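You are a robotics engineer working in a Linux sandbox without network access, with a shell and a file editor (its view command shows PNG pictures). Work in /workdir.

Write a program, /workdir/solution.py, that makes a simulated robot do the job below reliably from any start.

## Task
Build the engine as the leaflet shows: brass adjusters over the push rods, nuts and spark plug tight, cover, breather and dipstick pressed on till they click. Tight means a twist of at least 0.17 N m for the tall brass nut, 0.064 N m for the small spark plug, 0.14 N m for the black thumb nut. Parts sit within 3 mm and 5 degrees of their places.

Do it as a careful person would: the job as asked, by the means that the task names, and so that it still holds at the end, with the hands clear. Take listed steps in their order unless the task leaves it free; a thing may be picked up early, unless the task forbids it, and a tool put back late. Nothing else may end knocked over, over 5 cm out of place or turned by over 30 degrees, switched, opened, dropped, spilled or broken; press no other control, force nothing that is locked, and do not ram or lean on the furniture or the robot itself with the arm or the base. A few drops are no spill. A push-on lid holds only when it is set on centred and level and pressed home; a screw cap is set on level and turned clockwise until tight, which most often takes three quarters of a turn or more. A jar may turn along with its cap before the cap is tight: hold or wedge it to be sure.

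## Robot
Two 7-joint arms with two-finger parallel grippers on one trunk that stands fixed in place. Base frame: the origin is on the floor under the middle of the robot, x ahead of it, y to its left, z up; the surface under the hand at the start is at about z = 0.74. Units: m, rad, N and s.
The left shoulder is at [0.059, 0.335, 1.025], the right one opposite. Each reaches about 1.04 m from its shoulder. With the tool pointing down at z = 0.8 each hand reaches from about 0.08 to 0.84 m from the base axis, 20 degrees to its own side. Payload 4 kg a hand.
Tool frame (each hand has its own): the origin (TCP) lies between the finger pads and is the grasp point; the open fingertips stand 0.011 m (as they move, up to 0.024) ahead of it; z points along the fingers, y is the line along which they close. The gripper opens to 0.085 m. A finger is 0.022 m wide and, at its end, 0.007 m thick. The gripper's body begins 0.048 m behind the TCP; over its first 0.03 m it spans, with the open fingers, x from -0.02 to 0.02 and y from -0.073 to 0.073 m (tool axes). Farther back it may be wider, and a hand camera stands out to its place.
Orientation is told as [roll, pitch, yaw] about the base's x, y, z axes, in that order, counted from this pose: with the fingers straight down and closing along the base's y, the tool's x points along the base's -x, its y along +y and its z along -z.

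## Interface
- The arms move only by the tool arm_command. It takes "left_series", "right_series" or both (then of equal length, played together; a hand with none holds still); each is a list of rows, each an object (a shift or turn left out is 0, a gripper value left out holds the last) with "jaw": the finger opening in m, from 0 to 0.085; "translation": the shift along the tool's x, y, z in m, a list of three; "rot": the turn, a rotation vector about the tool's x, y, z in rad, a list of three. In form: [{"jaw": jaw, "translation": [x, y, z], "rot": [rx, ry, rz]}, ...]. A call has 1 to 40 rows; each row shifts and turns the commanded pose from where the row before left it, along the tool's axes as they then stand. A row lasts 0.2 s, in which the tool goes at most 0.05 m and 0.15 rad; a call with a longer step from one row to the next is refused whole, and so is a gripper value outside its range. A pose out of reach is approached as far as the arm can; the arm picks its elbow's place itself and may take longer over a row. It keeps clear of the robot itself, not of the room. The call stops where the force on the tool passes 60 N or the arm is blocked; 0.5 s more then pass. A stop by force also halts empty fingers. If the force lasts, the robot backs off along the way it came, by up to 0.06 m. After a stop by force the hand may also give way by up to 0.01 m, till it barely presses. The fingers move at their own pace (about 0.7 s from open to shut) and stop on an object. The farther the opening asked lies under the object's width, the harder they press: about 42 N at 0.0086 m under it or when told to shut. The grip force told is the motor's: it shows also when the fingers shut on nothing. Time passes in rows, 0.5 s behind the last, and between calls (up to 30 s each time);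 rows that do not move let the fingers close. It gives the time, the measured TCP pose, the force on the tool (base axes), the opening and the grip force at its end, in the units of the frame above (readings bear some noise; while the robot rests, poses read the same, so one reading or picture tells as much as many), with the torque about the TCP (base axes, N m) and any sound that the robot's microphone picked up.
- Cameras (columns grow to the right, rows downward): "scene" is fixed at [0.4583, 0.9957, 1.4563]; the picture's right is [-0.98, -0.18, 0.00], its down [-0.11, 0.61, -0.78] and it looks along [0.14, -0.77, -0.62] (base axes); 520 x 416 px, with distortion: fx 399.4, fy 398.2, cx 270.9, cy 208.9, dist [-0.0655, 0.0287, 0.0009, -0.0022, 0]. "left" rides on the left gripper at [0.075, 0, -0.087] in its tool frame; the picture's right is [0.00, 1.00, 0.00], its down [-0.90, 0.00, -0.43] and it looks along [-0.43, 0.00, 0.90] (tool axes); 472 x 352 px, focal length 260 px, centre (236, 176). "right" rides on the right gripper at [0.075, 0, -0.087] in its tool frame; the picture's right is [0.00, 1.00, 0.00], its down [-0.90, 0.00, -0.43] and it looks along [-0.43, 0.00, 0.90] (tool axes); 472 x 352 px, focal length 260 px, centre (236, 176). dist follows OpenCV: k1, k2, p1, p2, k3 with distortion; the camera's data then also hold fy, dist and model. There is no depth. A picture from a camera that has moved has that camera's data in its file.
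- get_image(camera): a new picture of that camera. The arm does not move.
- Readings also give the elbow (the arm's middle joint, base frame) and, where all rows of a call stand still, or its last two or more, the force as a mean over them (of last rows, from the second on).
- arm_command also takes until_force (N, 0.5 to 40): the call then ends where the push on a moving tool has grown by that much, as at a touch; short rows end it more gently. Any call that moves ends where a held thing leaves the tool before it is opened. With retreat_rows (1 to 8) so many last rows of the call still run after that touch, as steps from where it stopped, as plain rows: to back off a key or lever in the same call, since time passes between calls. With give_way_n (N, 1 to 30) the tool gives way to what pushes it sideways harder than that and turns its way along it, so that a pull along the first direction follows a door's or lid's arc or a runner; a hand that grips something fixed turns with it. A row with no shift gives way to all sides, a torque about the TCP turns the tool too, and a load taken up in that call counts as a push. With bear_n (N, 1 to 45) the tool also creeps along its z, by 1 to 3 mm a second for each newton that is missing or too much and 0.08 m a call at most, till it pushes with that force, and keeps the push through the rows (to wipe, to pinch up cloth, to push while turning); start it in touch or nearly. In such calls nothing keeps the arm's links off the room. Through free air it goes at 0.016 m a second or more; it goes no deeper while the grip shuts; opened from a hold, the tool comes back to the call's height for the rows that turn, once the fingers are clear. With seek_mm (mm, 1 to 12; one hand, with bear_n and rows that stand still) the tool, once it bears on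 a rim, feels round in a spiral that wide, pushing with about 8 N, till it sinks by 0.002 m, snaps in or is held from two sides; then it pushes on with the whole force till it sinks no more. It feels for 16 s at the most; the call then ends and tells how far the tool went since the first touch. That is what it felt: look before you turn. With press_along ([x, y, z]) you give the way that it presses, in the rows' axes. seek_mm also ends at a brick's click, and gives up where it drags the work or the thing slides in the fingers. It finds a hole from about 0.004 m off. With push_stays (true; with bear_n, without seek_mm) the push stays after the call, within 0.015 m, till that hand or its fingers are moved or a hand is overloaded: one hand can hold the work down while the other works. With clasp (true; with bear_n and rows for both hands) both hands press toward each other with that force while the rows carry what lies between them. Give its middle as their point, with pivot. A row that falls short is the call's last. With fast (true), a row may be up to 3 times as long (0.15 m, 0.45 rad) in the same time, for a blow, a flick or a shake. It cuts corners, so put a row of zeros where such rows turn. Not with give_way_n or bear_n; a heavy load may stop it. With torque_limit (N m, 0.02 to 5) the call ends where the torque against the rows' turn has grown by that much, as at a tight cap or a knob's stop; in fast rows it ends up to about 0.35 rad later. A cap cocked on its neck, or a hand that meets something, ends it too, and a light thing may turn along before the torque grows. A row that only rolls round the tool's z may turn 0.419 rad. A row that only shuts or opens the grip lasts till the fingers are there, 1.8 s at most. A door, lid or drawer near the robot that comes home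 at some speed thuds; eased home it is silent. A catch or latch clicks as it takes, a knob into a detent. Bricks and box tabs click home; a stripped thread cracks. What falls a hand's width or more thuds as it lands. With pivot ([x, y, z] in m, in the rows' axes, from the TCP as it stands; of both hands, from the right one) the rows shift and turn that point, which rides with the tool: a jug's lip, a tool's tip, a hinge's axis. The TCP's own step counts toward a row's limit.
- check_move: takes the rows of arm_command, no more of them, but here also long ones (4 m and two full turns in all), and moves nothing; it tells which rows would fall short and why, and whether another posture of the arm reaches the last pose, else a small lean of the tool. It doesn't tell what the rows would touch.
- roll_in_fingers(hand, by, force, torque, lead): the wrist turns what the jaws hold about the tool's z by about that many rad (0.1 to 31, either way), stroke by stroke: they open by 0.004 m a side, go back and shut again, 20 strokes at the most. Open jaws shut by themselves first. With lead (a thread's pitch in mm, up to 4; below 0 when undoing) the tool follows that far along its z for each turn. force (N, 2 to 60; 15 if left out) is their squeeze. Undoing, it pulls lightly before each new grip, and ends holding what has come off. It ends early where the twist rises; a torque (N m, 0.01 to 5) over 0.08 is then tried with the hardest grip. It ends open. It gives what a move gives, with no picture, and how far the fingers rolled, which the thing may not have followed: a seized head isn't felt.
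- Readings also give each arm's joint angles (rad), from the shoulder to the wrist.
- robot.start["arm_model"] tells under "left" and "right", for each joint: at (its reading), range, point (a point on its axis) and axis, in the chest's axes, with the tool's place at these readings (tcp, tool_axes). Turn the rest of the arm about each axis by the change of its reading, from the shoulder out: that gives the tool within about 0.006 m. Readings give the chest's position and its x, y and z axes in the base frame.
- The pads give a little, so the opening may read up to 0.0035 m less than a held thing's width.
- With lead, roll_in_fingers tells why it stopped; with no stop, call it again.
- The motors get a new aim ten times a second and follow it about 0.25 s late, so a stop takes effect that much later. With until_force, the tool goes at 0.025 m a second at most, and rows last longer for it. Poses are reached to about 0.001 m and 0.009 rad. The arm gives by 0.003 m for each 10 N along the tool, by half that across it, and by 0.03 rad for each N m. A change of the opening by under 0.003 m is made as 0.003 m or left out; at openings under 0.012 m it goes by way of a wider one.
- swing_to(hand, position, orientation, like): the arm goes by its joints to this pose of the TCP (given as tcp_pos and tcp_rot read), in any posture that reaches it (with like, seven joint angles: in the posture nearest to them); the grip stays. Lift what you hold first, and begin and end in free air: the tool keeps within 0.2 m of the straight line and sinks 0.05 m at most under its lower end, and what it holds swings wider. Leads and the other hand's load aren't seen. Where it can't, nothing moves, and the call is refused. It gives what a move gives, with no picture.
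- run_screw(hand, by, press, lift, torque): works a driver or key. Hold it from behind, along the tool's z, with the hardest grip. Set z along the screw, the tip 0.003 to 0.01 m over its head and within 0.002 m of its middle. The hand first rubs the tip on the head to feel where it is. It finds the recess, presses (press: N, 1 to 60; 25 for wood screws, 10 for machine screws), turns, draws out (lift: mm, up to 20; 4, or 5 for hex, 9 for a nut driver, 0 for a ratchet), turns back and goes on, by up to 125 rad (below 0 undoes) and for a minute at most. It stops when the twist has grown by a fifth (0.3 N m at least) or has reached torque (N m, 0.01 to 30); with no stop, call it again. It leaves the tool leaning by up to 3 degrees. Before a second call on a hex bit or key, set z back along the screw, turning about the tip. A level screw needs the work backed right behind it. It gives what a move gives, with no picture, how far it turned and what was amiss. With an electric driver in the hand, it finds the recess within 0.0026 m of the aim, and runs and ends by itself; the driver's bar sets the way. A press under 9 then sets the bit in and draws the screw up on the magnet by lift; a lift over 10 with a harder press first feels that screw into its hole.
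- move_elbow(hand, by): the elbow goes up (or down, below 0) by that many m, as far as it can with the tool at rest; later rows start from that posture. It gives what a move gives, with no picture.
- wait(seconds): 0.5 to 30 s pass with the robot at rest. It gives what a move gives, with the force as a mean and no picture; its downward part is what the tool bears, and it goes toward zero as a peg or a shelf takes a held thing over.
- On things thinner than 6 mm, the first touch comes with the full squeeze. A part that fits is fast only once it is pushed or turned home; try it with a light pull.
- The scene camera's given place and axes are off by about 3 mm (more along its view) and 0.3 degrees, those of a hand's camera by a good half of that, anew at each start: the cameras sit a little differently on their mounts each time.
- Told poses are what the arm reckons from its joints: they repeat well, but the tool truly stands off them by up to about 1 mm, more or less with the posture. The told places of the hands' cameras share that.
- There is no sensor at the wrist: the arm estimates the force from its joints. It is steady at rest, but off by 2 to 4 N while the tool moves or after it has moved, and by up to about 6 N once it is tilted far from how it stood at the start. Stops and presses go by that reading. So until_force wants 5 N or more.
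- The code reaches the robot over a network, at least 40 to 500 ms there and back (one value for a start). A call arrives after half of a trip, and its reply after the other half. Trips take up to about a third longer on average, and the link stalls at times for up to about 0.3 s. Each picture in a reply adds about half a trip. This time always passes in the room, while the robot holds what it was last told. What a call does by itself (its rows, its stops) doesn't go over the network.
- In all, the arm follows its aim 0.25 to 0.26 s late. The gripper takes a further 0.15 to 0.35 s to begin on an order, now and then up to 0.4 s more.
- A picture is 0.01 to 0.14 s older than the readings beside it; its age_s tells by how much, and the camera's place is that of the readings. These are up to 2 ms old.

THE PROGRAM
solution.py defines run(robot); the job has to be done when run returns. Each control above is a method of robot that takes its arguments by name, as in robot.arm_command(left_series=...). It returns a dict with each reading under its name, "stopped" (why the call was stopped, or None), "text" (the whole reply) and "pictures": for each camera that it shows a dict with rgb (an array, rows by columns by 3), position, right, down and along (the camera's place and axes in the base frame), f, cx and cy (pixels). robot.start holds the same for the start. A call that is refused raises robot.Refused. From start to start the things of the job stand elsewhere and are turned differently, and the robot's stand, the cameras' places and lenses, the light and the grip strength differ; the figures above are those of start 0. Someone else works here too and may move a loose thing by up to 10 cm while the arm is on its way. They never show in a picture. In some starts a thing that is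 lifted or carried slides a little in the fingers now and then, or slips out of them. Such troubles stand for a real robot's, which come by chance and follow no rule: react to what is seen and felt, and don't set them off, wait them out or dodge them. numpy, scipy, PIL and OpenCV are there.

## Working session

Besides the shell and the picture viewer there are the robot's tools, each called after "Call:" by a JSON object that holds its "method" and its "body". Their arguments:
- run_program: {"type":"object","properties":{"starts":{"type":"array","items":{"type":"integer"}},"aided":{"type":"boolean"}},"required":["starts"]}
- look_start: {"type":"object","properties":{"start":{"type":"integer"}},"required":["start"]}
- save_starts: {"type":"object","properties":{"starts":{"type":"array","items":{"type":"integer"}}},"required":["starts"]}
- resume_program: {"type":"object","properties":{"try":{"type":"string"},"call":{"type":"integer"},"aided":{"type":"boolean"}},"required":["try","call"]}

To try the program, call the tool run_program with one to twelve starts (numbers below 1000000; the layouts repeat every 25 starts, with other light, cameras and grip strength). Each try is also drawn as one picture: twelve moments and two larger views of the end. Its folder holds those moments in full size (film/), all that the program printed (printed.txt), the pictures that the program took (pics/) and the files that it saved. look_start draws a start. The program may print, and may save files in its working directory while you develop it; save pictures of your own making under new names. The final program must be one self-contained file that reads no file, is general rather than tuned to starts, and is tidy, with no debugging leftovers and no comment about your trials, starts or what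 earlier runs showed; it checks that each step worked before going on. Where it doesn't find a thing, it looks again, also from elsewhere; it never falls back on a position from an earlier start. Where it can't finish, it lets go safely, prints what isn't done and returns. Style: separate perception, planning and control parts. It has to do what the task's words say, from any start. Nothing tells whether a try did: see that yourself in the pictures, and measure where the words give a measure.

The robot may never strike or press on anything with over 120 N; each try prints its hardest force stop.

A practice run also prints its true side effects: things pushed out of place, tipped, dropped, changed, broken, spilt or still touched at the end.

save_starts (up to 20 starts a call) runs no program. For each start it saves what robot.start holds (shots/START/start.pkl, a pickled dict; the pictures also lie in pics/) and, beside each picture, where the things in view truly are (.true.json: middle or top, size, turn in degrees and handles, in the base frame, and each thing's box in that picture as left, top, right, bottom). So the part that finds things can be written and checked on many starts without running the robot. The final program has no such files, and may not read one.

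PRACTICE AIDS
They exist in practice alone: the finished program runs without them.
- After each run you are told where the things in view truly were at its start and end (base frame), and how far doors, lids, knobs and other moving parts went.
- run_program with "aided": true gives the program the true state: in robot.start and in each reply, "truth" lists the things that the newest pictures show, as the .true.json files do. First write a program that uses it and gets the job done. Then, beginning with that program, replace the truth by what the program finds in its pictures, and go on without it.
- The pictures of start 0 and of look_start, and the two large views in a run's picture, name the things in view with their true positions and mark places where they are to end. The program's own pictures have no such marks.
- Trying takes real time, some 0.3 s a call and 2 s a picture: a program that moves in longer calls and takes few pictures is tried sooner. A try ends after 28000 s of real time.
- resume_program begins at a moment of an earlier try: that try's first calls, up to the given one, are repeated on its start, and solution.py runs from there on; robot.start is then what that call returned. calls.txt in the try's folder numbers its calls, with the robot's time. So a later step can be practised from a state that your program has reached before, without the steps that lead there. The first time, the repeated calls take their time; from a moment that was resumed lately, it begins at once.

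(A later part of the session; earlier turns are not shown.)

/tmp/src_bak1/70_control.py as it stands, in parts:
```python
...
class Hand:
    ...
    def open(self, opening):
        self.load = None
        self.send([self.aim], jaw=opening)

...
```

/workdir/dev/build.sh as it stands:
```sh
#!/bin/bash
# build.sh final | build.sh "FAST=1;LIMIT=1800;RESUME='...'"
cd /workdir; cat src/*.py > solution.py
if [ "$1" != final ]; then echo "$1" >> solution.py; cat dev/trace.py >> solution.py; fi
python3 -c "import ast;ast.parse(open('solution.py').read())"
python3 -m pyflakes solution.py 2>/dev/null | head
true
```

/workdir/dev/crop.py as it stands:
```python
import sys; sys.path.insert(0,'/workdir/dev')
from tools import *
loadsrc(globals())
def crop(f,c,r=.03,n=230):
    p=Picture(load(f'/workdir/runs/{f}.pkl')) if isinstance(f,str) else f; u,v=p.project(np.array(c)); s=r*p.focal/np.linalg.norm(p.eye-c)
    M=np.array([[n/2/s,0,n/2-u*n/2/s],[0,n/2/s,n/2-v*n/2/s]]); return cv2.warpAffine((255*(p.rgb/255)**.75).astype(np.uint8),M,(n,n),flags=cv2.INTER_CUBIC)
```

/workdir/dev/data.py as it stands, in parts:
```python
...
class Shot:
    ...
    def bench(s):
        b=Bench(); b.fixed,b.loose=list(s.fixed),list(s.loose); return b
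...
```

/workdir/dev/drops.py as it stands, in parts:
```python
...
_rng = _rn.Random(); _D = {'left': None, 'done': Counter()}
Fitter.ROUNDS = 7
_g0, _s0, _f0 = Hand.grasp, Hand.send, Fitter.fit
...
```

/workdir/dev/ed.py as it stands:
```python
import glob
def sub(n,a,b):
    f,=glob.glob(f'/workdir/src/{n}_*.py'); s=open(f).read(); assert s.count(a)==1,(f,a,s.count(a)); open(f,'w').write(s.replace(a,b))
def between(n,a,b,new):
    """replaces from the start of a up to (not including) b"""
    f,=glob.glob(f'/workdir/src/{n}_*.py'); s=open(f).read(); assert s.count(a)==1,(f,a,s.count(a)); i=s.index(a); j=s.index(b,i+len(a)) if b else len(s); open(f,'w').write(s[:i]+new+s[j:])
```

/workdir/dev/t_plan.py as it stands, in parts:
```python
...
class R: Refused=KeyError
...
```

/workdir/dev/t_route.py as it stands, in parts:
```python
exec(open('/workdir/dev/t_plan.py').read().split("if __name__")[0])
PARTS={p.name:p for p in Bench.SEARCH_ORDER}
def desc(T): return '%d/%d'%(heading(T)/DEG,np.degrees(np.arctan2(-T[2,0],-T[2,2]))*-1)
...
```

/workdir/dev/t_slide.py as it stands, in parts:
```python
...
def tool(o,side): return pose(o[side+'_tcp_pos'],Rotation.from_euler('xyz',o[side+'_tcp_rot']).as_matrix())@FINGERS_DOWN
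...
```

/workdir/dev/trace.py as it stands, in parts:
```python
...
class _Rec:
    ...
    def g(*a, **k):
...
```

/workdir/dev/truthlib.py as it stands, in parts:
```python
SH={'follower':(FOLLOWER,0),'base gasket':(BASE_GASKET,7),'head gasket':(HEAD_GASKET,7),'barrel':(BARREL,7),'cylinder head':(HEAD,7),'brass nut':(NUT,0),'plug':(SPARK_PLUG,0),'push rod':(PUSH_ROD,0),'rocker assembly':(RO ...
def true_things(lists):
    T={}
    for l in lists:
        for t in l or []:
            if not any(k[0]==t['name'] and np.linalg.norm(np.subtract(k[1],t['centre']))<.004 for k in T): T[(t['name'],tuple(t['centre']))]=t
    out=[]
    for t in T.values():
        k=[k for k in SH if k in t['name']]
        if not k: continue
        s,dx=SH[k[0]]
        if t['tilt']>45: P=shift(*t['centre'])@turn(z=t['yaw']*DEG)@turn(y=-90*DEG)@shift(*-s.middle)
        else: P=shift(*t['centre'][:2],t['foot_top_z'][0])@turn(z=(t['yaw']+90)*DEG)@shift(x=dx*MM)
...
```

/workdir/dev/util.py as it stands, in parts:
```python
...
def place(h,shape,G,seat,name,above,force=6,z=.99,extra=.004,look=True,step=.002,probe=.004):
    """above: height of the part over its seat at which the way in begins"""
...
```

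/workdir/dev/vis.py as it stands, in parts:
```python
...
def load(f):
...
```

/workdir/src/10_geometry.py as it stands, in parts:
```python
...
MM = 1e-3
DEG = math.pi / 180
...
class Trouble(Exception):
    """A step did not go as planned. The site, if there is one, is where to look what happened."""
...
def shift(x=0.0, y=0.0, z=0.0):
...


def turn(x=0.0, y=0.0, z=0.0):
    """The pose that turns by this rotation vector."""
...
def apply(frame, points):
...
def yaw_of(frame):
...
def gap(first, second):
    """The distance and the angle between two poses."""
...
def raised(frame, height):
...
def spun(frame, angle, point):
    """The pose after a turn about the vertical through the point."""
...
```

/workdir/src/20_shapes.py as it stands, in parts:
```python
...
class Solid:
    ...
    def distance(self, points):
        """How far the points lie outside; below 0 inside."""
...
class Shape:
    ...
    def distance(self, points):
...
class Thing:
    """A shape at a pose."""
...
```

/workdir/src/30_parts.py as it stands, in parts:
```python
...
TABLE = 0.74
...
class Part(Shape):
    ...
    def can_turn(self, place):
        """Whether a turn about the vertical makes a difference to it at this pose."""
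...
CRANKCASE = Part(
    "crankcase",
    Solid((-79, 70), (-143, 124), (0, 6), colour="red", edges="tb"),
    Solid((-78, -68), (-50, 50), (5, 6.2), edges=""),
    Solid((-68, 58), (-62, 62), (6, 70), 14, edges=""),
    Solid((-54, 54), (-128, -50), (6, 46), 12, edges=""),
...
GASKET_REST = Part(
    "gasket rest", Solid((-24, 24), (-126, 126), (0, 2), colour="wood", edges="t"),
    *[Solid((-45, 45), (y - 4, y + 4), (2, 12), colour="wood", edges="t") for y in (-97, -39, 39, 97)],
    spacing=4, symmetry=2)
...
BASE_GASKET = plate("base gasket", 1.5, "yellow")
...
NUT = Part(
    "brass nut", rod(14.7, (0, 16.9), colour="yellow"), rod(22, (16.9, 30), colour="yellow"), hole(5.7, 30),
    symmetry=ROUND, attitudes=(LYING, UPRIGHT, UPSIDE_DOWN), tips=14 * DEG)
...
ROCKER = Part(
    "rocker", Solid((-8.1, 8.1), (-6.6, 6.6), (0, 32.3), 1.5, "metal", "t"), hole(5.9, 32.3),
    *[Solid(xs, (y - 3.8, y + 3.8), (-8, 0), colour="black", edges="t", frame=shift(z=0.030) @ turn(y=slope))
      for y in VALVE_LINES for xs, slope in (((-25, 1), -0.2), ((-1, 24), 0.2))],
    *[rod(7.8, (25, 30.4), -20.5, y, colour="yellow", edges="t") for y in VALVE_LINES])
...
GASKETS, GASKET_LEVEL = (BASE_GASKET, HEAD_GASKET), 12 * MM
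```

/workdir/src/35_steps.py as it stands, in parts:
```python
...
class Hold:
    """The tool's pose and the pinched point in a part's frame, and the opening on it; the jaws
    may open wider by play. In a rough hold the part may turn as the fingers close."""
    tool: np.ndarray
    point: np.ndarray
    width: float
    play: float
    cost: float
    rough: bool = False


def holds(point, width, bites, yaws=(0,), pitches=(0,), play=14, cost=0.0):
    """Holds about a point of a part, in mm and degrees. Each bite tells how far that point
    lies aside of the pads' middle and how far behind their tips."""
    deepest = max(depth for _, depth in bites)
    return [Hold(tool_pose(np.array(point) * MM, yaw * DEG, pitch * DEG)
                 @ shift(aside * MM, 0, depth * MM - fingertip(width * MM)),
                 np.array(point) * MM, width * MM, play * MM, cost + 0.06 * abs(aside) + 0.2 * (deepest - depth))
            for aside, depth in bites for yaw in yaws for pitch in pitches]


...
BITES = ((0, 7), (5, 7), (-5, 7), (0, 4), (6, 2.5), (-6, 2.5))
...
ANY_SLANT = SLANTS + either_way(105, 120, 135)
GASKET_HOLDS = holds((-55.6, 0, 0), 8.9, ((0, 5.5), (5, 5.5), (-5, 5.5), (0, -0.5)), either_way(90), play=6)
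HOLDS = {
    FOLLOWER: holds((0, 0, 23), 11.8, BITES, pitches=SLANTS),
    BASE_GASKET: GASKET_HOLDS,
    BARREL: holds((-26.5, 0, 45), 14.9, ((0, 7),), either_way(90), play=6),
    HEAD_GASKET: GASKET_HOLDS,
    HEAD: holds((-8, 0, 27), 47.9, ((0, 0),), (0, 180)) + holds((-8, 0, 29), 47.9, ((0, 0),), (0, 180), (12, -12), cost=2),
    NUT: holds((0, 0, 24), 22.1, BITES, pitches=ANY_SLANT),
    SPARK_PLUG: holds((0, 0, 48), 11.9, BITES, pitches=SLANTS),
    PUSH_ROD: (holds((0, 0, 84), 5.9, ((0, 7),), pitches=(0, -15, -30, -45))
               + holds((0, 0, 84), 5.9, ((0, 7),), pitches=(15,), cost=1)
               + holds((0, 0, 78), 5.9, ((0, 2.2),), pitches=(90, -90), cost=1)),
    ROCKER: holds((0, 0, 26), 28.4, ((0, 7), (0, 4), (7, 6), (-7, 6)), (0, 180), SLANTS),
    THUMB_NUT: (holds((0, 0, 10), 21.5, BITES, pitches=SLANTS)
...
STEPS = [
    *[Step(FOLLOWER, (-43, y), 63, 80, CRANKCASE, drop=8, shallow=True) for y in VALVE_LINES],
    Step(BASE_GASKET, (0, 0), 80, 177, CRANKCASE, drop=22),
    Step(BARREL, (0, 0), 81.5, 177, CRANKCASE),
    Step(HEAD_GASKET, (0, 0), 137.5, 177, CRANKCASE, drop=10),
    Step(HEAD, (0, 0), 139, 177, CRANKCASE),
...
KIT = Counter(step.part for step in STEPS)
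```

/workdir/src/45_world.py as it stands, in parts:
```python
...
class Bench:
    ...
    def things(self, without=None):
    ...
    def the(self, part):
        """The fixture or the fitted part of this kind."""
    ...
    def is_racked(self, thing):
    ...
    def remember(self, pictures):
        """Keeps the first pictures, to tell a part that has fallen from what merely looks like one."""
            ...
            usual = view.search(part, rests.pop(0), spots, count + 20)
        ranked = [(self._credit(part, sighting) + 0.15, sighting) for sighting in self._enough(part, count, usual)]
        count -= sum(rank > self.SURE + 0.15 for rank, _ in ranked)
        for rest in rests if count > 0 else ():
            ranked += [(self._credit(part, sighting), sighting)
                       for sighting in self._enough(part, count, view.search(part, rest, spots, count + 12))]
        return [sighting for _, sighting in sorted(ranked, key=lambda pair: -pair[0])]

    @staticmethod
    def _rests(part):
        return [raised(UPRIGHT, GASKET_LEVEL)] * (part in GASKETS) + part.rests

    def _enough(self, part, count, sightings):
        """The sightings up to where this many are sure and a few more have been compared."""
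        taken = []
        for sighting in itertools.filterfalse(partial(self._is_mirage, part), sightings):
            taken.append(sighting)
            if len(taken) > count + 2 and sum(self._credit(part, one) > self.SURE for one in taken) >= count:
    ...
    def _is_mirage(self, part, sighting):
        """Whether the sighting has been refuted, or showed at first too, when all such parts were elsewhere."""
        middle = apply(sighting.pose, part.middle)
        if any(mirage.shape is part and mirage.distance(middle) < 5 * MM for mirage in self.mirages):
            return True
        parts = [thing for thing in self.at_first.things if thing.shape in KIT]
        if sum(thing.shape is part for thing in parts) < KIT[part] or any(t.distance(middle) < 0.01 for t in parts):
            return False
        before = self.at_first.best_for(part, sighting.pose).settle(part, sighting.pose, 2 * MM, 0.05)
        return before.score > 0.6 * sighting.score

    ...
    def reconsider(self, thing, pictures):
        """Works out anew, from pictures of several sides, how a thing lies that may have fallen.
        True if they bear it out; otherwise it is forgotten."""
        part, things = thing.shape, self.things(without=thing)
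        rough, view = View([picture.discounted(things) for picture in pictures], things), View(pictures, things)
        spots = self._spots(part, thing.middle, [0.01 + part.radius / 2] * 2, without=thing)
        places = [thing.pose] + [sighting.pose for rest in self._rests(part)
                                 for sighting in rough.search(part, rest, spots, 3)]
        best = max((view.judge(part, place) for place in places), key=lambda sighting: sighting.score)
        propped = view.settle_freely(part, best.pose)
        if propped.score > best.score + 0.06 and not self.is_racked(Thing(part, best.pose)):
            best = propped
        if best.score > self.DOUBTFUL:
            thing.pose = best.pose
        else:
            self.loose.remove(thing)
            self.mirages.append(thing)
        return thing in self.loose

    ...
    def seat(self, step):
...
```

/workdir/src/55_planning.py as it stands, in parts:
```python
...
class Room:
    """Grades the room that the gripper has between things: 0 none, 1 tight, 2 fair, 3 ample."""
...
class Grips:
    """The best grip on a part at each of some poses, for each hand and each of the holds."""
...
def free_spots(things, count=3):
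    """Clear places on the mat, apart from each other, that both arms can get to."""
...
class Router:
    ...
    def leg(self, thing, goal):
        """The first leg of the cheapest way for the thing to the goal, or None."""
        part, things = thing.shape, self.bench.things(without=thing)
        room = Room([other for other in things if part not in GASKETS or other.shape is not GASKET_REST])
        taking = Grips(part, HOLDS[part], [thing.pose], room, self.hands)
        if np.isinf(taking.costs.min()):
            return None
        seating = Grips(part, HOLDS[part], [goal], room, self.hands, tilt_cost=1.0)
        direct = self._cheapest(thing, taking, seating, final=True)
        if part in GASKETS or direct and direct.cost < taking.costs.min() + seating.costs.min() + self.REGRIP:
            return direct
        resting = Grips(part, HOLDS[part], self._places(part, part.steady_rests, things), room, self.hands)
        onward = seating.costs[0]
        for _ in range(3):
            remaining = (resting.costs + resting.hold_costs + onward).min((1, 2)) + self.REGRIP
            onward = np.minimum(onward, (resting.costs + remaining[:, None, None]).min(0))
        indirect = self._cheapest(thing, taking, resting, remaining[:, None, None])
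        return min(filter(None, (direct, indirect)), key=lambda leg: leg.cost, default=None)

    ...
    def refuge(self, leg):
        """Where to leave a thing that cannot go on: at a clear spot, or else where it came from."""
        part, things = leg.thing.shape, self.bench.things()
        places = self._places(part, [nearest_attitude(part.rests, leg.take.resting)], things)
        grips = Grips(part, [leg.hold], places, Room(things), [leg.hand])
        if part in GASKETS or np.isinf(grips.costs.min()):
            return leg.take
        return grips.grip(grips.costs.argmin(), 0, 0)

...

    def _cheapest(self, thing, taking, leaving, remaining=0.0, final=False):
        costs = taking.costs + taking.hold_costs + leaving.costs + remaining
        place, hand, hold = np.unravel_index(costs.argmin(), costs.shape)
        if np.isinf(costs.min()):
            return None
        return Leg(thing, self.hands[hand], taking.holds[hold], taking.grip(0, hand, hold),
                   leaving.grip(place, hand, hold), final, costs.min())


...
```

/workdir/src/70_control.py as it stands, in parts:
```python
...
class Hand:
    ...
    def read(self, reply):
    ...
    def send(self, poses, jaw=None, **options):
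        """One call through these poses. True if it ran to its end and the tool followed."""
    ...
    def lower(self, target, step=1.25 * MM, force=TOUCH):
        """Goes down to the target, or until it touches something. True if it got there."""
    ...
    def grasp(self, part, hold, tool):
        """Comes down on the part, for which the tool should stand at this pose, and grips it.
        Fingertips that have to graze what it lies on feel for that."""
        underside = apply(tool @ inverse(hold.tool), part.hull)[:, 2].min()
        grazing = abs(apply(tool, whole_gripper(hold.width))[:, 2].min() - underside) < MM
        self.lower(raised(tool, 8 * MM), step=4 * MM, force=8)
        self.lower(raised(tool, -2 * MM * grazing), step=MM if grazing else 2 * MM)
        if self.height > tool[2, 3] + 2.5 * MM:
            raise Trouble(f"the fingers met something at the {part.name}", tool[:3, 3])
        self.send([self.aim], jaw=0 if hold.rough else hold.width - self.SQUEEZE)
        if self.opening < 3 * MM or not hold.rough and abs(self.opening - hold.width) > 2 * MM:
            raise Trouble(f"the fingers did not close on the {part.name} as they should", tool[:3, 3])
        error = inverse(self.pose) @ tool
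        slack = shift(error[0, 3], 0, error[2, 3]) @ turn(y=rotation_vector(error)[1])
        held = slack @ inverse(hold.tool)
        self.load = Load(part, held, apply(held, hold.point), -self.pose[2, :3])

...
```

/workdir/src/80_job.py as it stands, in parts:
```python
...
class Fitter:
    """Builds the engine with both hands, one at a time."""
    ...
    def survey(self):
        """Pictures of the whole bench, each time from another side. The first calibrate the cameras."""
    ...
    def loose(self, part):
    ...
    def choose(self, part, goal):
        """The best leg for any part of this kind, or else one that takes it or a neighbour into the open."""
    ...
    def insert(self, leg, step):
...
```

```bash
cd /workdir; grep "X \|TROUBLE\|END\|lost" runs/042_start103/log.txt | grep -v get_acq | cut -c1-170; ls runs/042_start103 runs/042_start103/film | head -40
```

```text
  83   200 X touch rel -0.4 [330.3 12.2 765.2]-90/45
  85   202 X 45 soft z 764.8 764.8 764.6 w 8.8 gf 14.4 F [-0.5, 0.2, 4.5]
  87   204 X   lifted w 4.8 stopped in row 7 (left hand): the held thing left the tool; the commanded pose is now the measured one [([378.0, 22.0, 741.0], 0)]
 108   260 X touch rel -0.5 [329.3 23.5 766.8]-89/20
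 110   262 X 20 soft z 766.3 766.2 766.2 w 8.5 gf 7.4 F [-1.1, 0.6, 3.9]
 112   264 X   lifted w 6.0  [([378.0, 22.0, 741.0], 0)]
 132   319 X touch rel -0.5 [329.7 7.4 762.8]-89/57
 134   321 X 55 soft z 762.3 762.2 762.3 w 8.8 gf 26.8 F [-0.8, 0.8, 4.2]
 136   323 X   lifted w 8.8  [([379.0, 22.0, 764.0], 1)]
 138   326 X   shaken w 8.8  [([379.0, 22.0, 763.0], 1)]
 161   384 X touch rel -0.5 [329.9 13.5 765.2]-89/45
 163   387 X 45 full z 764.7 764.6 764.6 w 8.8 gf 43.7 F [-1.0, 1.9, 3.8]
 165   389 X   lifted w 8.8  [([379.0, 23.0, 764.0], 0)]
 167   391 X   shaken w 8.8  [([380.0, 23.0, 764.0], 0)]
 173   404 END real 339 cpu 82
runs/042_start103:
calls.pkl
calls.txt
ctx.pkl
film
film.png
log.txt
pics
printed.txt
solution.py

runs/042_start103/film:
00_0s.png
01_16s.png
02_47s.png
03_91s.png
04_110s.png
05_131s.png
06_169s.png
07_204s.png
08_241s.png
09_287s.png
10_363s.png
11_405s.png
```

```bash
cd /workdir; cat > /tmp/e3.py <<'E'
import sys; sys.path.insert(0,'/workdir/dev')
from ed import *
sub(35,'''    may open wider by play. In a rough hold the part may turn as the fingers close."""''','''    may open wider by play. A rough hold is good only for shifting the part. In a grazing one
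    the fingertips have to touch what the part lies on."""''')
sub(35,'''    rough: bool = False
''','''    rough: bool = False
    grazing: bool = False
''')
sub(35,'play=14, cost=0.0):','play=14, cost=0.0, **traits):')
sub(35,'''                 np.array(point) * MM, width * MM, play * MM, cost + 0.06 * abs(aside) + 0.2 * (deepest - depth))
''','''                 np.array(point) * MM, width * MM, play * MM, cost + 0.06 * abs(aside) + 0.2 * (deepest - depth),
                 **traits)
''')
between(35,'GASKET_HOLDS = ','HOLDS = {','''# A gasket is held between its window and its edge. Off a bare top, only the pads' corners can pinch it.
GASKET_HOLDS = (
    holds((-55.6, 0, 0), 8.9, ((0, 5.5),), (90, -90), play=6)
    + holds((-55.6, 0, 0), 8.9, ((5, 5.5), (-5, 5.5)), (90, -90), play=6, cost=0.7)
    + [hold for x, y, width, yaw in ((-55.6, 0, 8.9, 90), (33.3, 0, 25.3, 90), (0, 36.3, 31.3, 0), (0, -36.3, 31.3, 0))
       for hold in holds((x, y, 0.6), width, ((11, 0),), (yaw, yaw - 180), (48,), play=8, cost=3 + width / 40,
                         rough=True, grazing=True)])
''')
sub(35,"pitches=(90, -90), cost=1)),\n    ROCKER","pitches=(90, -90), cost=1, grazing=True)),\n    ROCKER")
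between(70,'''        """Comes down on the part, for which''','''        if self.opening < 3 * MM''','''        """Comes down on the part, for which the tool should stand at this pose, and grips it."""
        self.lower(raised(tool, 8 * MM), step=4 * MM, force=8)
        self.lower(raised(tool, -2.5 * MM * hold.grazing), step=MM if hold.grazing else 2 * MM)
        if self.height > tool[2, 3] + 2.5 * MM:
            raise Trouble(f"the fingers met something at the {part.name}", tool[:3, 3])
        self.send([raised(self.aim, -0.8 * MM * hold.grazing)], jaw=0 if hold.rough else hold.width - self.SQUEEZE)
''')
between(55,'''        part, things = thing.shape, self.bench.things(without=thing)
        room = Room([other''','''        onward = seating''','''        part, things = thing.shape, self.bench.things(without=thing)
        room = Room(things)
        taking = Grips(part, HOLDS[part], [thing.pose], room, self.hands)
        if np.isinf(taking.costs.min()):
            return None
        seating = Grips(part, HOLDS[part], [goal], room, self.hands, tilt_cost=1.0)
        seating.costs[..., [hold.rough for hold in HOLDS[part]]] = math.inf
        direct = self._cheapest(thing, taking, seating, final=True)
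        if direct and direct.cost < taking.costs.min() + seating.costs.min() + self.REGRIP:
            return direct
        resting = Grips(part, HOLDS[part], self._places(part, part.steady_rests, things), room, self.hands)
''')
sub(55,'''        if part in GASKETS or np.isinf(grips.costs.min()):''','''        if np.isinf(grips.costs.min()):''')
between(55,'''    @staticmethod
    def _places(''','''    def _cheapest''','''    def _places(self, part, rests, things):
        """Poses for putting the part down: at clear spots, but for a gasket where it lay at first."""
        homes = [thing.pose for thing in self.bench.at_first.things if thing.shape is part and part in GASKETS]
        return homes or [shift(*spot) @ turn(z=yaw) @ rest for spot in free_spots(things) for rest in rests
                         for yaw in np.arange(12 if part.can_turn(rest) else 1) * math.pi / 6]

''')
sub(45,'''        if propped.score > best.score + 0.06 and not self.is_racked(Thing(part, best.pose)):
            best = propped
        if best.score > self.DOUBTFUL:''','''        racked = self.is_racked(Thing(part, best.pose))
        if propped.score > best.score + 0.06 and not racked:
            best = propped
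        if best.score > (self.SURE if racked else self.DOUBTFUL):''')
E
python3 /tmp/e3.py; cat dev/t_route.py; cat dev/t_plan.py | head -30
```

```text
exec(open('/workdir/dev/t_plan.py').read().split("if __name__")[0])
PARTS={p.name:p for p in Bench.SEARCH_ORDER}
def desc(T): return '%d/%d'%(heading(T)/DEG,np.degrees(np.arctan2(-T[2,0],-T[2,2]))*-1)
for s in map(int,sys.argv[1:]):
    r=R(); r.start=survey(s)[0]; f=Fitter(r); B=f.bench; t0=time.time(); out=[]
    for n,P in pickle.load(open(f'/tmp/bench{s}.pkl','rb')): (B.fixed if PARTS[n] in B.FIXTURES else B.loose).append(Thing(PARTS[n],P))
    for step in STEPS:
        goal=raised(B.seat(step),step.travel); txt=step.part.name.split()[-1][:4]+':'
        for k in range(4):
            try: leg=f.choose(step.part,raised(goal,step.drop))
            except Trouble as e: txt+='NONE'; B.loose.remove(f.loose(step.part)[0]); break
            txt+='%s%s(%s>%s c%.1f p%d,%d)'%('' if leg.thing.shape is step.part else '!'+leg.thing.shape.name,leg.hand.side[0],desc(leg.take.place@leg.hold.tool),desc(leg.leave.place@leg.hold.tool),leg.cost,round((leg.take.opening-leg.hold.width)*1e3),round((leg.leave.opening-leg.hold.width)*1e3))
            if leg.final: B.loose.remove(leg.thing); break
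            leg.thing.pose=leg.leave.resting
        th=Thing(step.part,goal); room=Room(B.things()); B.fixed.append(th)
        try:
            if step.torque: h,T,o=screwing_grip(th,B.seat(step),room,f.hands); txt+=' s%s%s z%.0f'%(h.side[0],desc(T),(T[2,3]-fingertip(o-.01)-goal[2,3])*1e3)
            elif step.travel: h,T=pressing_pose(th,room,f.hands); txt+=' p%s%s'%(h.side[0],desc(T))
        except Trouble as e: txt+=' FAIL '+str(e)
        th.pose=B.seat(step); out.append(txt)
    print(s,'%.0fs'%(time.time()-t0),' '.join(out),flush=True)
exec(open('/workdir/dev/crop.py').read()); exec(open('/workdir/dev/truthlib.py').read())
import time
np.set_printoptions(suppress=True,linewidth=200,precision=2)
class R: Refused=KeyError
def seen(s):
    st,v,truth=survey(s); r=R(); r.start=st; f=Fitter(r); pics=[]
    for h in f.hands:
        vs=[o for o in v if o['side']==h.side]; h.camera.calibrate([o['pic'] for o in vs],[o['T'] for o in vs]); pics+=[h.camera.picture(o['pic'],.085) for o in vs]
    return f,pics,truth
def err(part,P,truth):
    tr=[Q for _,sh,Q in truth if sh is part]
    return min([(np.linalg.norm(apply(Q,part.middle)-apply(P,part.middle))*1e3,np.degrees(np.arccos(np.clip(Q[:3,2]@P[:3,2],-1,1)) if part.symmetry==ROUND else abs(wrap(yaw_of(Q)-yaw_of(P),2*np.pi/part.symmetry)))) for Q in tr]) if tr else None
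if __name__=='__main__':
  for s in map(int,sys.argv[1:]):
    f,pics,truth=seen(s); t0=time.time(); f.bench.search(pics); out=[]
    for t in f.bench.things():
        e=err(t.shape,t.pose,truth); sc=View(pics,f.bench.things(t)).best_for(t.shape,t.pose).judge(t.shape,t.pose)
        if sc.score<.58 or e and (e[0]>3 or e[1]>8): out.append('%s %.2f/%.2f %s'%(t.shape.name,sc.edges,sc.colours,'%.0fmm %.0fdeg'%e if e else ''))
    print(s,'%.0fs'%(time.time()-t0),'missing',[p.name for p in f.bench.missing()],'|','; '.join(out),flush=True)
    pickle.dump([(t.shape.name,t.pose) for t in f.bench.things()],open(f'/tmp/bench{s}.pkl','wb'))
```

```bash
cd /workdir; python3 - <<'E'
import sys; sys.path.insert(0,'/workdir/dev')
from ed import *
sub(45,'''        if sum(thing.shape is part for thing in parts) < KIT[part] or any(t.distance(middle) < 0.01 for t in parts):
            return False
''','''        all_seen = 0 < sum(thing.shape is part for thing in parts) == KIT[part]
        if not all_seen or any(thing.distance(middle) < 0.01 for thing in parts):
            return False
''')
E
cat > dev/t_fallen.py <<'E'
"""plans for parts dropped at random places"""
exec(open('/workdir/dev/t_route.py').read().split("for s in map")[0])
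rng=np.random.default_rng(int(sys.argv[2]))
want=sys.argv[1].split(',')
for s in range(100,112):
    r=R(); r.start=survey(s)[0]; f=Fitter(r); B=f.bench; out=[]
    for n,P in pickle.load(open(f'/tmp/bench{s}.pkl','rb')): (B.fixed if PARTS[n] in B.FIXTURES else B.loose).append(Thing(PARTS[n],P))
    B.remember([]); seen_=set()
    for step in STEPS:
        part=step.part; goal=raised(B.seat(step),step.travel); th=f.loose(part)[0]
        if any(w in part.name for w in want) and part not in seen_:
            seen_.add(part); keep={t:t.pose for t in B.loose}; home=th.middle
            while True:
                xy=home+rng.uniform(0,1)*(goal[:3,3]-home)+rng.normal(0,.04,3); k=rng.integers(len(part.rests)); P=shift(*xy[:2],TABLE)@turn(z=rng.uniform(0,6.3))@part.rests[k]
                if min(o.distance(apply(P,part.skin)).min() for o in B.things(th))>0: break
            th.pose=P; others=[t for t in f.loose(part) if t is not th]; [B.loose.remove(t) for t in others]; txt='%s r%d:'%(part.name.split()[-1][:4],k)
            for k in range(6):
                try: leg=f.choose(part,raised(goal,step.drop))
                except Trouble as e: txt+='NONE(gap %.0f)'%(min(o.distance(apply(P,part.skin)).min() for o in B.fixed)*1e3); B.loose.append(th); break
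                txt+='%s%s(%s w%.0f c%.0f)'%('' if leg.thing is th else '!'+leg.thing.shape.name,leg.hand.side[0],desc(leg.take.place@leg.hold.tool),leg.hold.width*1e3,leg.cost)
                if leg.final: break
                leg.thing.pose=leg.leave.resting
            else: txt+='LOOP'
            B.loose+=others
            for t,P in keep.items(): t.pose=P
            out.append(txt)
        B.loose.remove(th); B.fixed.append(Thing(part,B.seat(step)))
    print(s,' | '.join(out),flush=True)
E
ls /tmp/bench1*.pkl | wc -l; (python3 dev/t_route.py $(seq 100 111) > /tmp/r1.txt 2>&1 & python3 dev/t_fallen.py gasket 1 > /tmp/r2.txt 2>&1; wait); grep -o "^1[01][0-9] \|gask:[^ ]* [^ ]* [^ ]*\|NONE\|FAIL" /tmp/r1.txt | tr '\n' ' ' | fold -w 230; echo; cat /tmp/r2.txt | cut -c1-220
```

```text
12
100  gask:l(-87/0>-90/0 c0.6 p6,6) gask:l(86/0>89/0 c1.3 p6,6) 101  gask:l(-88/0>-90/0 c1.3 p6,6) gask:l(88/0>89/0 c0.6 p6,6) 102  gask:l(-87/0>-89/0 c0.6 p6,6) gask:l(87/0>90/0 c1.3 p6,6) 103  gask:l(-88/0>-90/0 c0.6 p6,6) gask:l
(87/0>89/0 c1.3 p6,6) NONE 
100 gask r0:l(131/48 w9 c11)l(-87/0 w9 c1) | gask r0:NONE(gap 28)
101 gask r0:NONE(gap 3) | gask r0:NONE(gap 31)
102 gask r0:!barrell(88/0 w15 c0)NONE(gap 1) | gask r0:NONE(gap 7)
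103 gask r0:!barrell(79/0 w15 c0)NONE(gap 1) | gask r0:NONE(gap 19)
104 gask r0:!barrell(27/0 w15 c0)NONE(gap 3) | gask r0:l(105/48 w9 c10)l(87/0 w9 c2)
105 gask r0:NONE(gap 21) | gask r0:NONE(gap 6)
106 gask r0:l(75/48 w9 c9)l(89/0 w9 c1) | gask r0:l(80/48 w9 c10)l(87/0 w9 c1)
107 gask r0:r(171/48 w9 c15)l(-87/0 w9 c1) | gask r0:l(89/48 w25 c11)l(84/0 w9 c2)
108 gask r0:NONE(gap 11) | gask r0:l(134/48 w9 c12)l(88/0 w9 c1)
109 gask r0:!barrell(-84/0 w15 c0)NONE(gap 1) | gask r0:l(80/48 w9 c9)l(86/0 w9 c1)
110 gask r0:!barrell(61/0 w15 c0)l(74/48 w9 c9)l(-88/0 w9 c1) | gask r0:NONE(gap 53)
111 gask r0:l(77/48 w9 c9)l(-88/0 w9 c1) | gask r0:NONE(gap 34)
```

```bash
cd /workdir; tail -8 /tmp/r1.txt | cut -c1-1300
```

```text
During handling of the above exception, another exception occurred:

Traceback (most recent call last):
  File "/workdir/dev/t_route.py", line 11, in <module>
    except Trouble as e: txt+='NONE'; B.loose.remove(f.loose(step.part)[0]); break
                                                     ~~~~~~~~~~~~~~~~~~^^^
IndexError: list index out of range
```

```bash
cd /workdir; grep -v "^10" /tmp/r1.txt | head -12 | cut -c1-200; cat > /tmp/l.py <<'E'
exec(open('/workdir/dev/t_route.py').read().split("for s in map")[0])
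for s in range(100,112):
    L=pickle.load(open(f'/tmp/bench{s}.pkl','rb')); print(s,[p.name for p in KIT-Counter(PARTS[n] for n,P in L)],end='; ')
E
python3 /tmp/l.py
```

```text
Traceback (most recent call last):
  File "/workdir/dev/t_route.py", line 10, in <module>
    try: leg=f.choose(step.part,raised(goal,step.drop))
             ~~~~~~~~^^^^^^^^^^^^^^^^^^^^^^^^^^^^^^^^^^
  File "src", line 2098, in choose
Trouble: no base gasket is in sight and within reach

During handling of the above exception, another exception occurred:

Traceback (most recent call last):
  File "/workdir/dev/t_route.py", line 11, in <module>
    except Trouble as e: txt+='NONE'; B.loose.remove(f.loose(step.part)[0]); break
100 []; 101 []; 102 []; 103 []; 104 []; 105 []; 106 []; 107 []; 108 []; 109 []; 110 []; 111 []; 
```

```bash
cd /workdir; cat > /tmp/l.py <<'E'
exec(open('/workdir/dev/t_route.py').read().split("for s in map")[0])
for s in range(100,112):
    r=R(); r.start=survey(s)[0]; f=Fitter(r); B=f.bench
    for n,P in pickle.load(open(f'/tmp/bench{s}.pkl','rb')): (B.fixed if PARTS[n] in B.FIXTURES else B.loose).append(Thing(PARTS[n],P))
    B.remember([])
    rest=B.the(GASKET_REST); E=B.the(CRANKCASE).pose; out=[s,'rest',(rest.pose-E)[:2,3]*1e3,'%.1f'%(yaw_of(rest.pose)/DEG)]
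    for part in GASKETS:
        th,=f.loose(part); g=Grips(part,HOLDS[part],[th.pose],Room(B.things(th)),f.hands); g2=Grips(part,HOLDS[part],[th.pose],Room([t for t in B.things(th) if t is not rest]),f.hands)
        out+=[(th.pose-E)[:2,3]*1e3,'%.0f'%(yaw_of(th.pose)/DEG),g.costs[0,1,:6:2],g2.costs[0,1,0]]
    print(*out)
E
python3 /tmp/l.py
```

```text
100 rest [129.53 305.87] -176.9 [133.16 238.72] 3 [0.25 0.25 0.95] 0.25237729303886397 [138.57 373.73] -3 [0.94 0.24 2.74] 0.24127369481806987
101 rest [131.03 304.52] -179.5 [137.66 231.65] 2 [0.95 2.75 0.25] 0.2504481528077609 [142.07 371.18] -1 [0.25 0.95 0.25] 0.2450524992084881
102 rest [130.24 296.  ] -179.8 [136.92 232.04] 3 [0.25 0.25 0.95] 0.25165191455038405 [136.5  368.11] -3 [0.94 0.24 2.74] 0.24216084554096362
103 rest [130.24 295.09] 179.8 [137.41 231.62] 2 [0.25 0.25 0.95] 0.2508765819106612 [137.6  367.74] -3 [0.94 0.24 2.74] 0.24245252800891753
104 rest [129.89 318.91] -178.8 [136.73 231.78] 2 [inf inf inf] 0.9508174843858873 [141.76 374.41] -3 [2.75  inf 0.26] 0.2469014333348077
105 rest [130.8  295.74] 179.6 [138.3  232.05] 2 [inf inf inf] inf [138.89 369.46] -9 [2.73 0.93  inf] 0.232167787611835
106 rest [128.45 295.41] 179.7 [133.94 230.01] -0 [0.25 0.25 0.95] 0.24688644679000865 [137.1  368.91] -3 [0.94 0.24  inf] 0.24238492159853803
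107 rest [129.34 294.86] -179.9 [137.13 231.15] 2 [0.95 0.95 0.95] 0.9508651656766265 [135.4  370.47] -5 [2.74 0.94  inf] 0.23825780559757773
108 rest [131.08 294.92] 0.3 [137.37 231.58] 2 [inf inf inf] inf [131.57 368.55] -2 [0.94 0.24 2.74] 0.24418907751073404
109 rest [130.6  295.06] 179.4 [132.51 234.03] 1 [0.95 0.25 2.75] 0.24881240963203097 [131.94 360.87] -3 [0.24 0.94 0.24] 0.24194308702907952
110 rest [131.87 296.05] 180.0 [138.17 232.02] 2 [0.25 0.25 0.95] 0.25061046292466266 [138.57 368.62] -3 [0.94 0.24 2.74] 0.24207324039898787
111 rest [131.69 295.76] 179.9 [136.96 232.4 ] 2 [0.25 0.25 0.95] 0.250644801123988 [138.19 368.71] -3 [0.94 0.24 2.74] 0.24244550888301566
```

```bash
cd /workdir; cat > /tmp/e4.py <<'E'
import sys; sys.path.insert(0,'/workdir/dev')
from ed import *
sub(55,'''        room = Room(things)
        taking = Grips(part, HOLDS[part], [thing.pose], room, self.hands)
''','''        room = self._room(part, things)
        at_home = any(gap(home, thing.pose)[0] < 0.012 for home in self._homes(part))
        taking = Grips(part, HOLDS[part], [thing.pose], room if at_home else Room(things), self.hands)
''')
sub(55,'''places, Room(things), [leg.hand])''','''places, self._room(part, things), [leg.hand])''')
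between(55,'''    def _places(''','''    def _cheapest''','''    def _homes(self, part):
        """Where a gasket lay at first. Its rest, which it mostly hides, is known to leave room there."""
        return [thing.pose for thing in self.bench.at_first.things if thing.shape is part and part in GASKETS]

    @staticmethod
    def _room(part, things):
        return Room([thing for thing in things if part not in GASKETS or thing.shape is not GASKET_REST])

    def _places(self, part, rests, things):
        return self._homes(part) or [
            shift(*spot) @ turn(z=yaw) @ rest for spot in free_spots(things) for rest in rests
            for yaw in np.arange(12 if part.can_turn(rest) else 1) * math.pi / 6]

''')
E
python3 /tmp/e4.py; sed -i "s/^    for step in STEPS:/    B.remember([])\n    for step in STEPS:/" dev/t_route.py
cat > /tmp/l.py <<'E'
exec(open('/workdir/dev/t_route.py').read().split("for s in map")[0])
np.set_printoptions(precision=0)
rng=np.random.default_rng(1)
for s in range(100,106):
    r=R(); r.start=survey(s)[0]; f=Fitter(r); B=f.bench
    for n,P in pickle.load(open(f'/tmp/bench{s}.pkl','rb')): (B.fixed if PARTS[n] in B.FIXTURES else B.loose).append(Thing(PARTS[n],P))
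    B.remember([]); part=BASE_GASKET; th,=f.loose(part); goal=B.seat(STEPS[2]); home=th.middle
    g=Grips(part,HOLDS[part],[th.pose],f.router._room(part,B.things(th)),f.hands); print(s,'home',g.costs[0,0,6:],g.costs[0,1,6:])
    for k in range(3):
        while True:
            xy=home+rng.uniform(0,1)*(goal[:3,3]-home)+rng.normal(0,.04,3); P=shift(*xy[:2],TABLE)@turn(z=rng.uniform(-.5,.5))
            if min(o.distance(apply(P,part.skin)).min() for o in B.things(th))>0: break
        g=Grips(part,HOLDS[part],[P],Room(B.things(th)),f.hands); print('   ',(P-goal)[:2,3]*1e3,g.costs[0,0,6:],g.costs[0,1,6:])
E
python3 /tmp/l.py
```

```text
100 home [inf inf inf inf inf inf inf inf] [ 1.  2.  2.  3. inf inf inf inf]
    [146.  71.] [inf inf inf inf inf inf inf inf] [inf inf  1. inf inf inf inf inf]
    [ 26. 242.] [inf inf inf inf inf inf inf  1.] [ 1. inf  2.  4. inf inf inf inf]
    [165. 100.] [inf inf inf inf inf  3. inf inf] [ 1. inf inf inf inf inf inf inf]
101 home [inf  4. inf inf inf inf inf inf] [ 1.  2.  2.  3. inf inf inf inf]
    [ 47. 191.] [inf inf inf inf inf inf inf inf] [inf inf  2. inf inf inf inf inf]
    [ 52. 216.] [inf inf inf inf inf inf inf inf] [inf inf inf inf inf inf inf inf]
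    [ 56. 239.] [inf inf inf inf inf inf inf inf] [inf inf inf inf inf inf inf inf]
102 home [inf inf inf inf inf inf inf  3.] [ 1.  2. inf inf inf inf inf inf]
    [135.  23.] [inf inf inf  3. inf inf inf inf] [inf inf inf inf inf inf inf inf]
    [ 48. 254.] [inf inf inf inf inf inf inf inf] [inf inf inf inf inf inf inf inf]
    [152.  93.] [inf inf inf  3. inf inf inf inf] [ 3. inf inf inf inf inf inf inf]
103 home [inf  4. inf inf inf inf inf inf] [ 1.  1.  2.  3. inf inf inf inf]
    [ 54. 219.] [inf inf inf inf inf inf inf inf] [inf inf inf inf inf inf inf inf]
    [ 55. 230.] [inf inf inf inf inf inf inf inf] [inf inf inf inf inf inf inf inf]
    [ 56. 199.] [inf inf inf inf inf inf inf inf] [inf inf inf inf inf inf inf inf]
104 home [inf inf inf inf inf inf inf inf] [ 1. inf inf inf inf inf inf inf]
    [163.  95.] [inf inf inf inf inf inf inf inf] [ 1. inf inf inf inf inf inf inf]
    [159.  77.] [inf inf inf inf inf inf inf inf] [ 2. inf inf inf inf inf inf inf]
    [144. 101.] [inf inf inf inf inf inf inf inf] [inf inf  1. inf inf inf inf inf]
105 home [inf  4. inf inf inf inf inf inf] [inf  3.  1. inf inf inf inf inf]
    [147. -23.] [inf inf inf  2. inf inf inf inf] [inf inf  1. inf inf inf inf inf]
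    [169.  26.] [inf inf inf inf inf inf inf inf] [inf inf inf inf inf inf inf inf]
    [138.  32.] [inf inf inf  2. inf inf inf inf] [inf inf inf inf inf inf inf inf]
```

```bash
cd /workdir; python3 - <<'E'
import sys; sys.path.insert(0,'/workdir/dev')
from ed import *
sub(55,'''        return self._homes(part) or [
            shift(*spot) @ turn(z=yaw) @ rest for spot in free_spots(things) for rest in rests
            for yaw in np.arange(12 if part.can_turn(rest) else 1) * math.pi / 6]
''','''        return self._homes(part) + [shift(*spot) @ turn(z=yaw) @ rest for spot in free_spots(things) for rest in rests
                                    for yaw in np.arange(12 if part.can_turn(rest) else 1) * math.pi / 6]
''')
sub(35,'''    + [hold for x, y, width, yaw in ((-55.6, 0, 8.9, 90), (33.3, 0, 25.3, 90), (0, 36.3, 31.3, 0), (0, -36.3, 31.3, 0))
       for hold in holds((x, y, 0.6), width, ((11, 0),), (yaw, yaw - 180), (48,), play=8, cost=3 + width / 40,
                         rough=True, grazing=True)])''','''    + [hold for x, y, width, yaw in ((-55.6, 0, 8.9, 90), (-27.7, 0, 14, 90), (33.3, 0, 25.3, 90),
                                     (0, 36.3, 31.3, 0), (0, -36.3, 31.3, 0))
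       for pitch, cost in ((48, 3), (38, 5))
       for hold in holds((x, y, 0.6), width, ((11, 0),), (yaw, yaw - 180), (pitch,), play=6, cost=cost + width / 40,
                         rough=True, grazing=True)])''')
E
(python3 dev/t_route.py $(seq 100 111) > /tmp/r1.txt 2>&1 & python3 dev/t_fallen.py gasket 1 > /tmp/r2.txt 2>&1; wait); grep -o "^1[01][0-9] \|gask:[^ ]* [^ ]* [^ ]*\|NONE\|FAIL" /tmp/r1.txt | tr '\n' ' ' | fold -w 230; echo; cat /tmp/r2.txt | cut -c1-220
```

```text
100  gask:l(-87/0>-90/0 c0.6 p6,6) gask:l(86/0>89/0 c0.6 p6,6) 101  gask:l(-88/0>-90/0 c0.6 p6,6) gask:l(88/0>89/0 c0.6 p6,6) 102  gask:l(-87/0>-89/0 c0.6 p6,6) gask:l(87/0>90/0 c0.6 p6,6) 103  gask:l(-88/0>-90/0 c0.6 p6,6) gask:l
(87/0>89/0 c0.6 p6,6) 104  gask:l(-87/0>-89/0 c1.3 p6,6) gask:l(87/0>90/0 c0.6 p6,6) 105  gask:!barrell(-88/0>0/0 c0.3 p6,6)l(92/0>90/0 gask:l(81/0>90/0 c0.6 p6,6) 106  gask:l(89/0>89/0 c0.6 p6,6) gask:l(87/0>89/0 c0.6 p6,6) 107  
gask:l(-87/0>-89/0 c1.3 p6,6) gask:l(84/0>90/0 c0.6 p6,6) 108  gask:!barrell(-74/0>0/0 c0.3 p6,6)l(-88/0>-90/0 gask:l(88/0>89/0 c0.6 p6,6) 109  gask:l(-89/0>-90/0 c0.6 p6,6) gask:l(86/0>89/0 c0.6 p6,6) 110  gask:l(-88/0>-90/0 c0.6
 p6,6) gask:l(86/0>89/0 c0.6 p6,6) 111  gask:l(-88/0>-90/0 c0.6 p6,6) gask:l(86/0>89/0 c0.6 p6,6) 
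100 gask r0:l(131/48 w14 c11)l(-87/0 w9 c1) | gask r0:r(171/48 w25 c19)l(0/48 w14 c9)l(86/0 w9 c1)
101 gask r0:l(-111/38 w31 c14)l(-88/0 w9 c1) | gask r0:r(-171/48 w14 c20)l(0/48 w14 c9)l(88/0 w9 c1)
102 gask r0:r(170/38 w14 c22)l(0/48 w9 c9)l(-87/0 w9 c1) | gask r0:r(-178/48 w25 c20)l(0/38 w14 c11)l(87/0 w9 c1)
103 gask r0:l(-89/38 w31 c16)l(-88/0 w9 c1) | gask r0:r(-173/48 w9 c19)l(90/48 w14 c11)l(87/0 w9 c1)
104 gask r0:l(101/48 w14 c11)l(-87/0 w9 c1) | gask r0:l(105/48 w9 c9)l(87/0 w9 c1)
105 gask r0:NONE(gap 21) | gask r0:r(-172/48 w25 c22)l(149/38 w9 c12)l(81/0 w9 c1)
106 gask r0:l(75/48 w9 c9)l(89/0 w9 c1) | gask r0:l(80/48 w9 c9)l(87/0 w9 c1)
107 gask r0:l(81/38 w31 c14)l(-87/0 w9 c1) | gask r0:l(89/48 w25 c9)l(84/0 w9 c1)
108 gask r0:NONE(gap 11) | gask r0:l(134/48 w9 c11)l(88/0 w9 c1)
109 gask r0:r(178/38 w14 c22)l(0/48 w14 c9)l(-89/0 w9 c1) | gask r0:l(80/48 w9 c9)l(86/0 w9 c1)
110 gask r0:l(74/48 w14 c10)l(-88/0 w9 c1) | gask r0:l(-150/38 w25 c12)l(86/0 w9 c1)
111 gask r0:l(77/48 w9 c9)l(-88/0 w9 c1) | gask r0:l(80/48 w31 c19)l(60/48 w9 c9)l(86/0 w9 c1)
```

```bash
cd /workdir; (timeout 560 python3 dev/t_fallen.py follower,barrel,cylinder,brass,plug 2 > /tmp/r1.txt 2>&1 & timeout 560 python3 dev/t_fallen.py rod,rocker,thumb,dipstick,breather 3 > /tmp/r2.txt 2>&1; wait); cat /tmp/r1.txt /tmp/r2.txt | tr '|' '\n' | grep -c .;  cat /tmp/r1.txt /tmp/r2.txt | tr '|' '\n' | grep "NONE\|LOOP\|Error" | cut -c1-200
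```

```text
132
 nut r2:r(-73/45 w22 c3)r(-29/45 w22 c3)r(-29/45 w22 c3)r(-29/45 w22 c3)r(-29/45 w22 c3)r(-29/45 w22 c3)LOOP 
 nut r2:r(-71/45 w22 c3)r(-44/45 w22 c3)r(-59/45 w22 c3)r(-44/45 w22 c3)r(-59/45 w22 c3)r(-44/45 w22 c3)LOOP 
 nut r2:r(-75/-45 w22 c4)r(-29/45 w22 c3)r(-29/45 w22 c3)r(-29/45 w22 c3)r(-29/45 w22 c3)r(-29/45 w22 c3)LOOP 
 nut r2:l(-143/45 w22 c3)l(15/45 w22 c3)l(45/45 w22 c3)l(15/45 w22 c3)l(45/45 w22 c3)l(15/45 w22 c3)LOOP 
 plug r0:NONE(gap 2)
 nut r2:l(83/45 w22 c3)l(45/45 w22 c3)l(15/45 w22 c3)l(45/45 w22 c3)l(15/45 w22 c3)l(45/45 w22 c3)LOOP 
 nut r2:l(103/45 w22 c3)l(29/45 w22 c3)l(29/45 w22 c3)l(29/45 w22 c3)l(29/45 w22 c3)l(29/45 w22 c3)LOOP 
```

```bash
cd /workdir; cat > /tmp/l.py <<'E'
exec(open('/workdir/dev/t_route.py').read().split("for s in map")[0])
np.set_printoptions(precision=1)
r=R(); r.start=survey(100)[0]; f=Fitter(r); B=f.bench
for n,P in pickle.load(open(f'/tmp/bench100.pkl','rb')): (B.fixed if PARTS[n] in B.FIXTURES else B.loose).append(Thing(PARTS[n],P))
part=NUT; th=f.loose(part)[0]; spot=free_spots(B.things())[0]; goal=raised(B.seat(STEPS[6]),.006)
for k in range(3):
    th.pose=shift(*spot)@part.rests[k]; g=Grips(part,HOLDS[part],[th.pose],Room(B.things(th)),f.hands); c=g.costs[0].min(0)
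    print(k,[ (i//len(ANY_SLANT),ANY_SLANT[i%len(ANY_SLANT)]) for i in np.flatnonzero(np.isfinite(c))][:40] if k==2 else '', _l:=f.router.leg(th,goal) and 1)
th.pose=shift(*spot)@part.rests[0]; g=Grips(part,HOLDS[part],[spun(th.pose,a,spot) for a in np.arange(12)*.52],Room(B.things(th)),f.hands); c=g.costs.min((0,1))
print([ (i//len(ANY_SLANT),ANY_SLANT[i%len(ANY_SLANT)]) for i in np.flatnonzero(np.isfinite(c)) if abs(ANY_SLANT[i%len(ANY_SLANT)])>110])
E
python3 /tmp/l.py | sed 's/np.int64//g'
```

```text
0  1
1  1
2 [((4), -135), ((4), -120), ((5), 135)] None
[((1), 120), ((1), 135), ((2), -135), ((2), -120), ((3), -120), ((3), 120), ((4), 120), ((4), 135), ((5), -135), ((5), -120)]
```

```bash
cd /workdir; python3 - <<'E'
import sys; sys.path.insert(0,'/workdir/dev')
from ed import *
sub(35,'''    NUT: holds((0, 0, 24), 22.1, BITES, pitches=ANY_SLANT),
''','''    NUT: (holds((0, 0, 24), 22.1, BITES, pitches=ANY_SLANT)
          + holds((0, 0, 19.5), 22.1, ((0, 2),), pitches=(135, -135), cost=2)),
''')
E
python3 /tmp/l.py | sed 's/np.int64//g' | head -3; sed -i 's/Fitter.ROUNDS = 7/Fitter.ROUNDS = 8/' dev/drops.py; dev/build.sh "FAST=1;DROPS=1;WHEN=(5,17);LIMIT=4800"
```

```text
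0  1
1  1
2 [((4), -135), ((4), -120), ((5), 135), ((6), -90), ((6), -75)] 1
```

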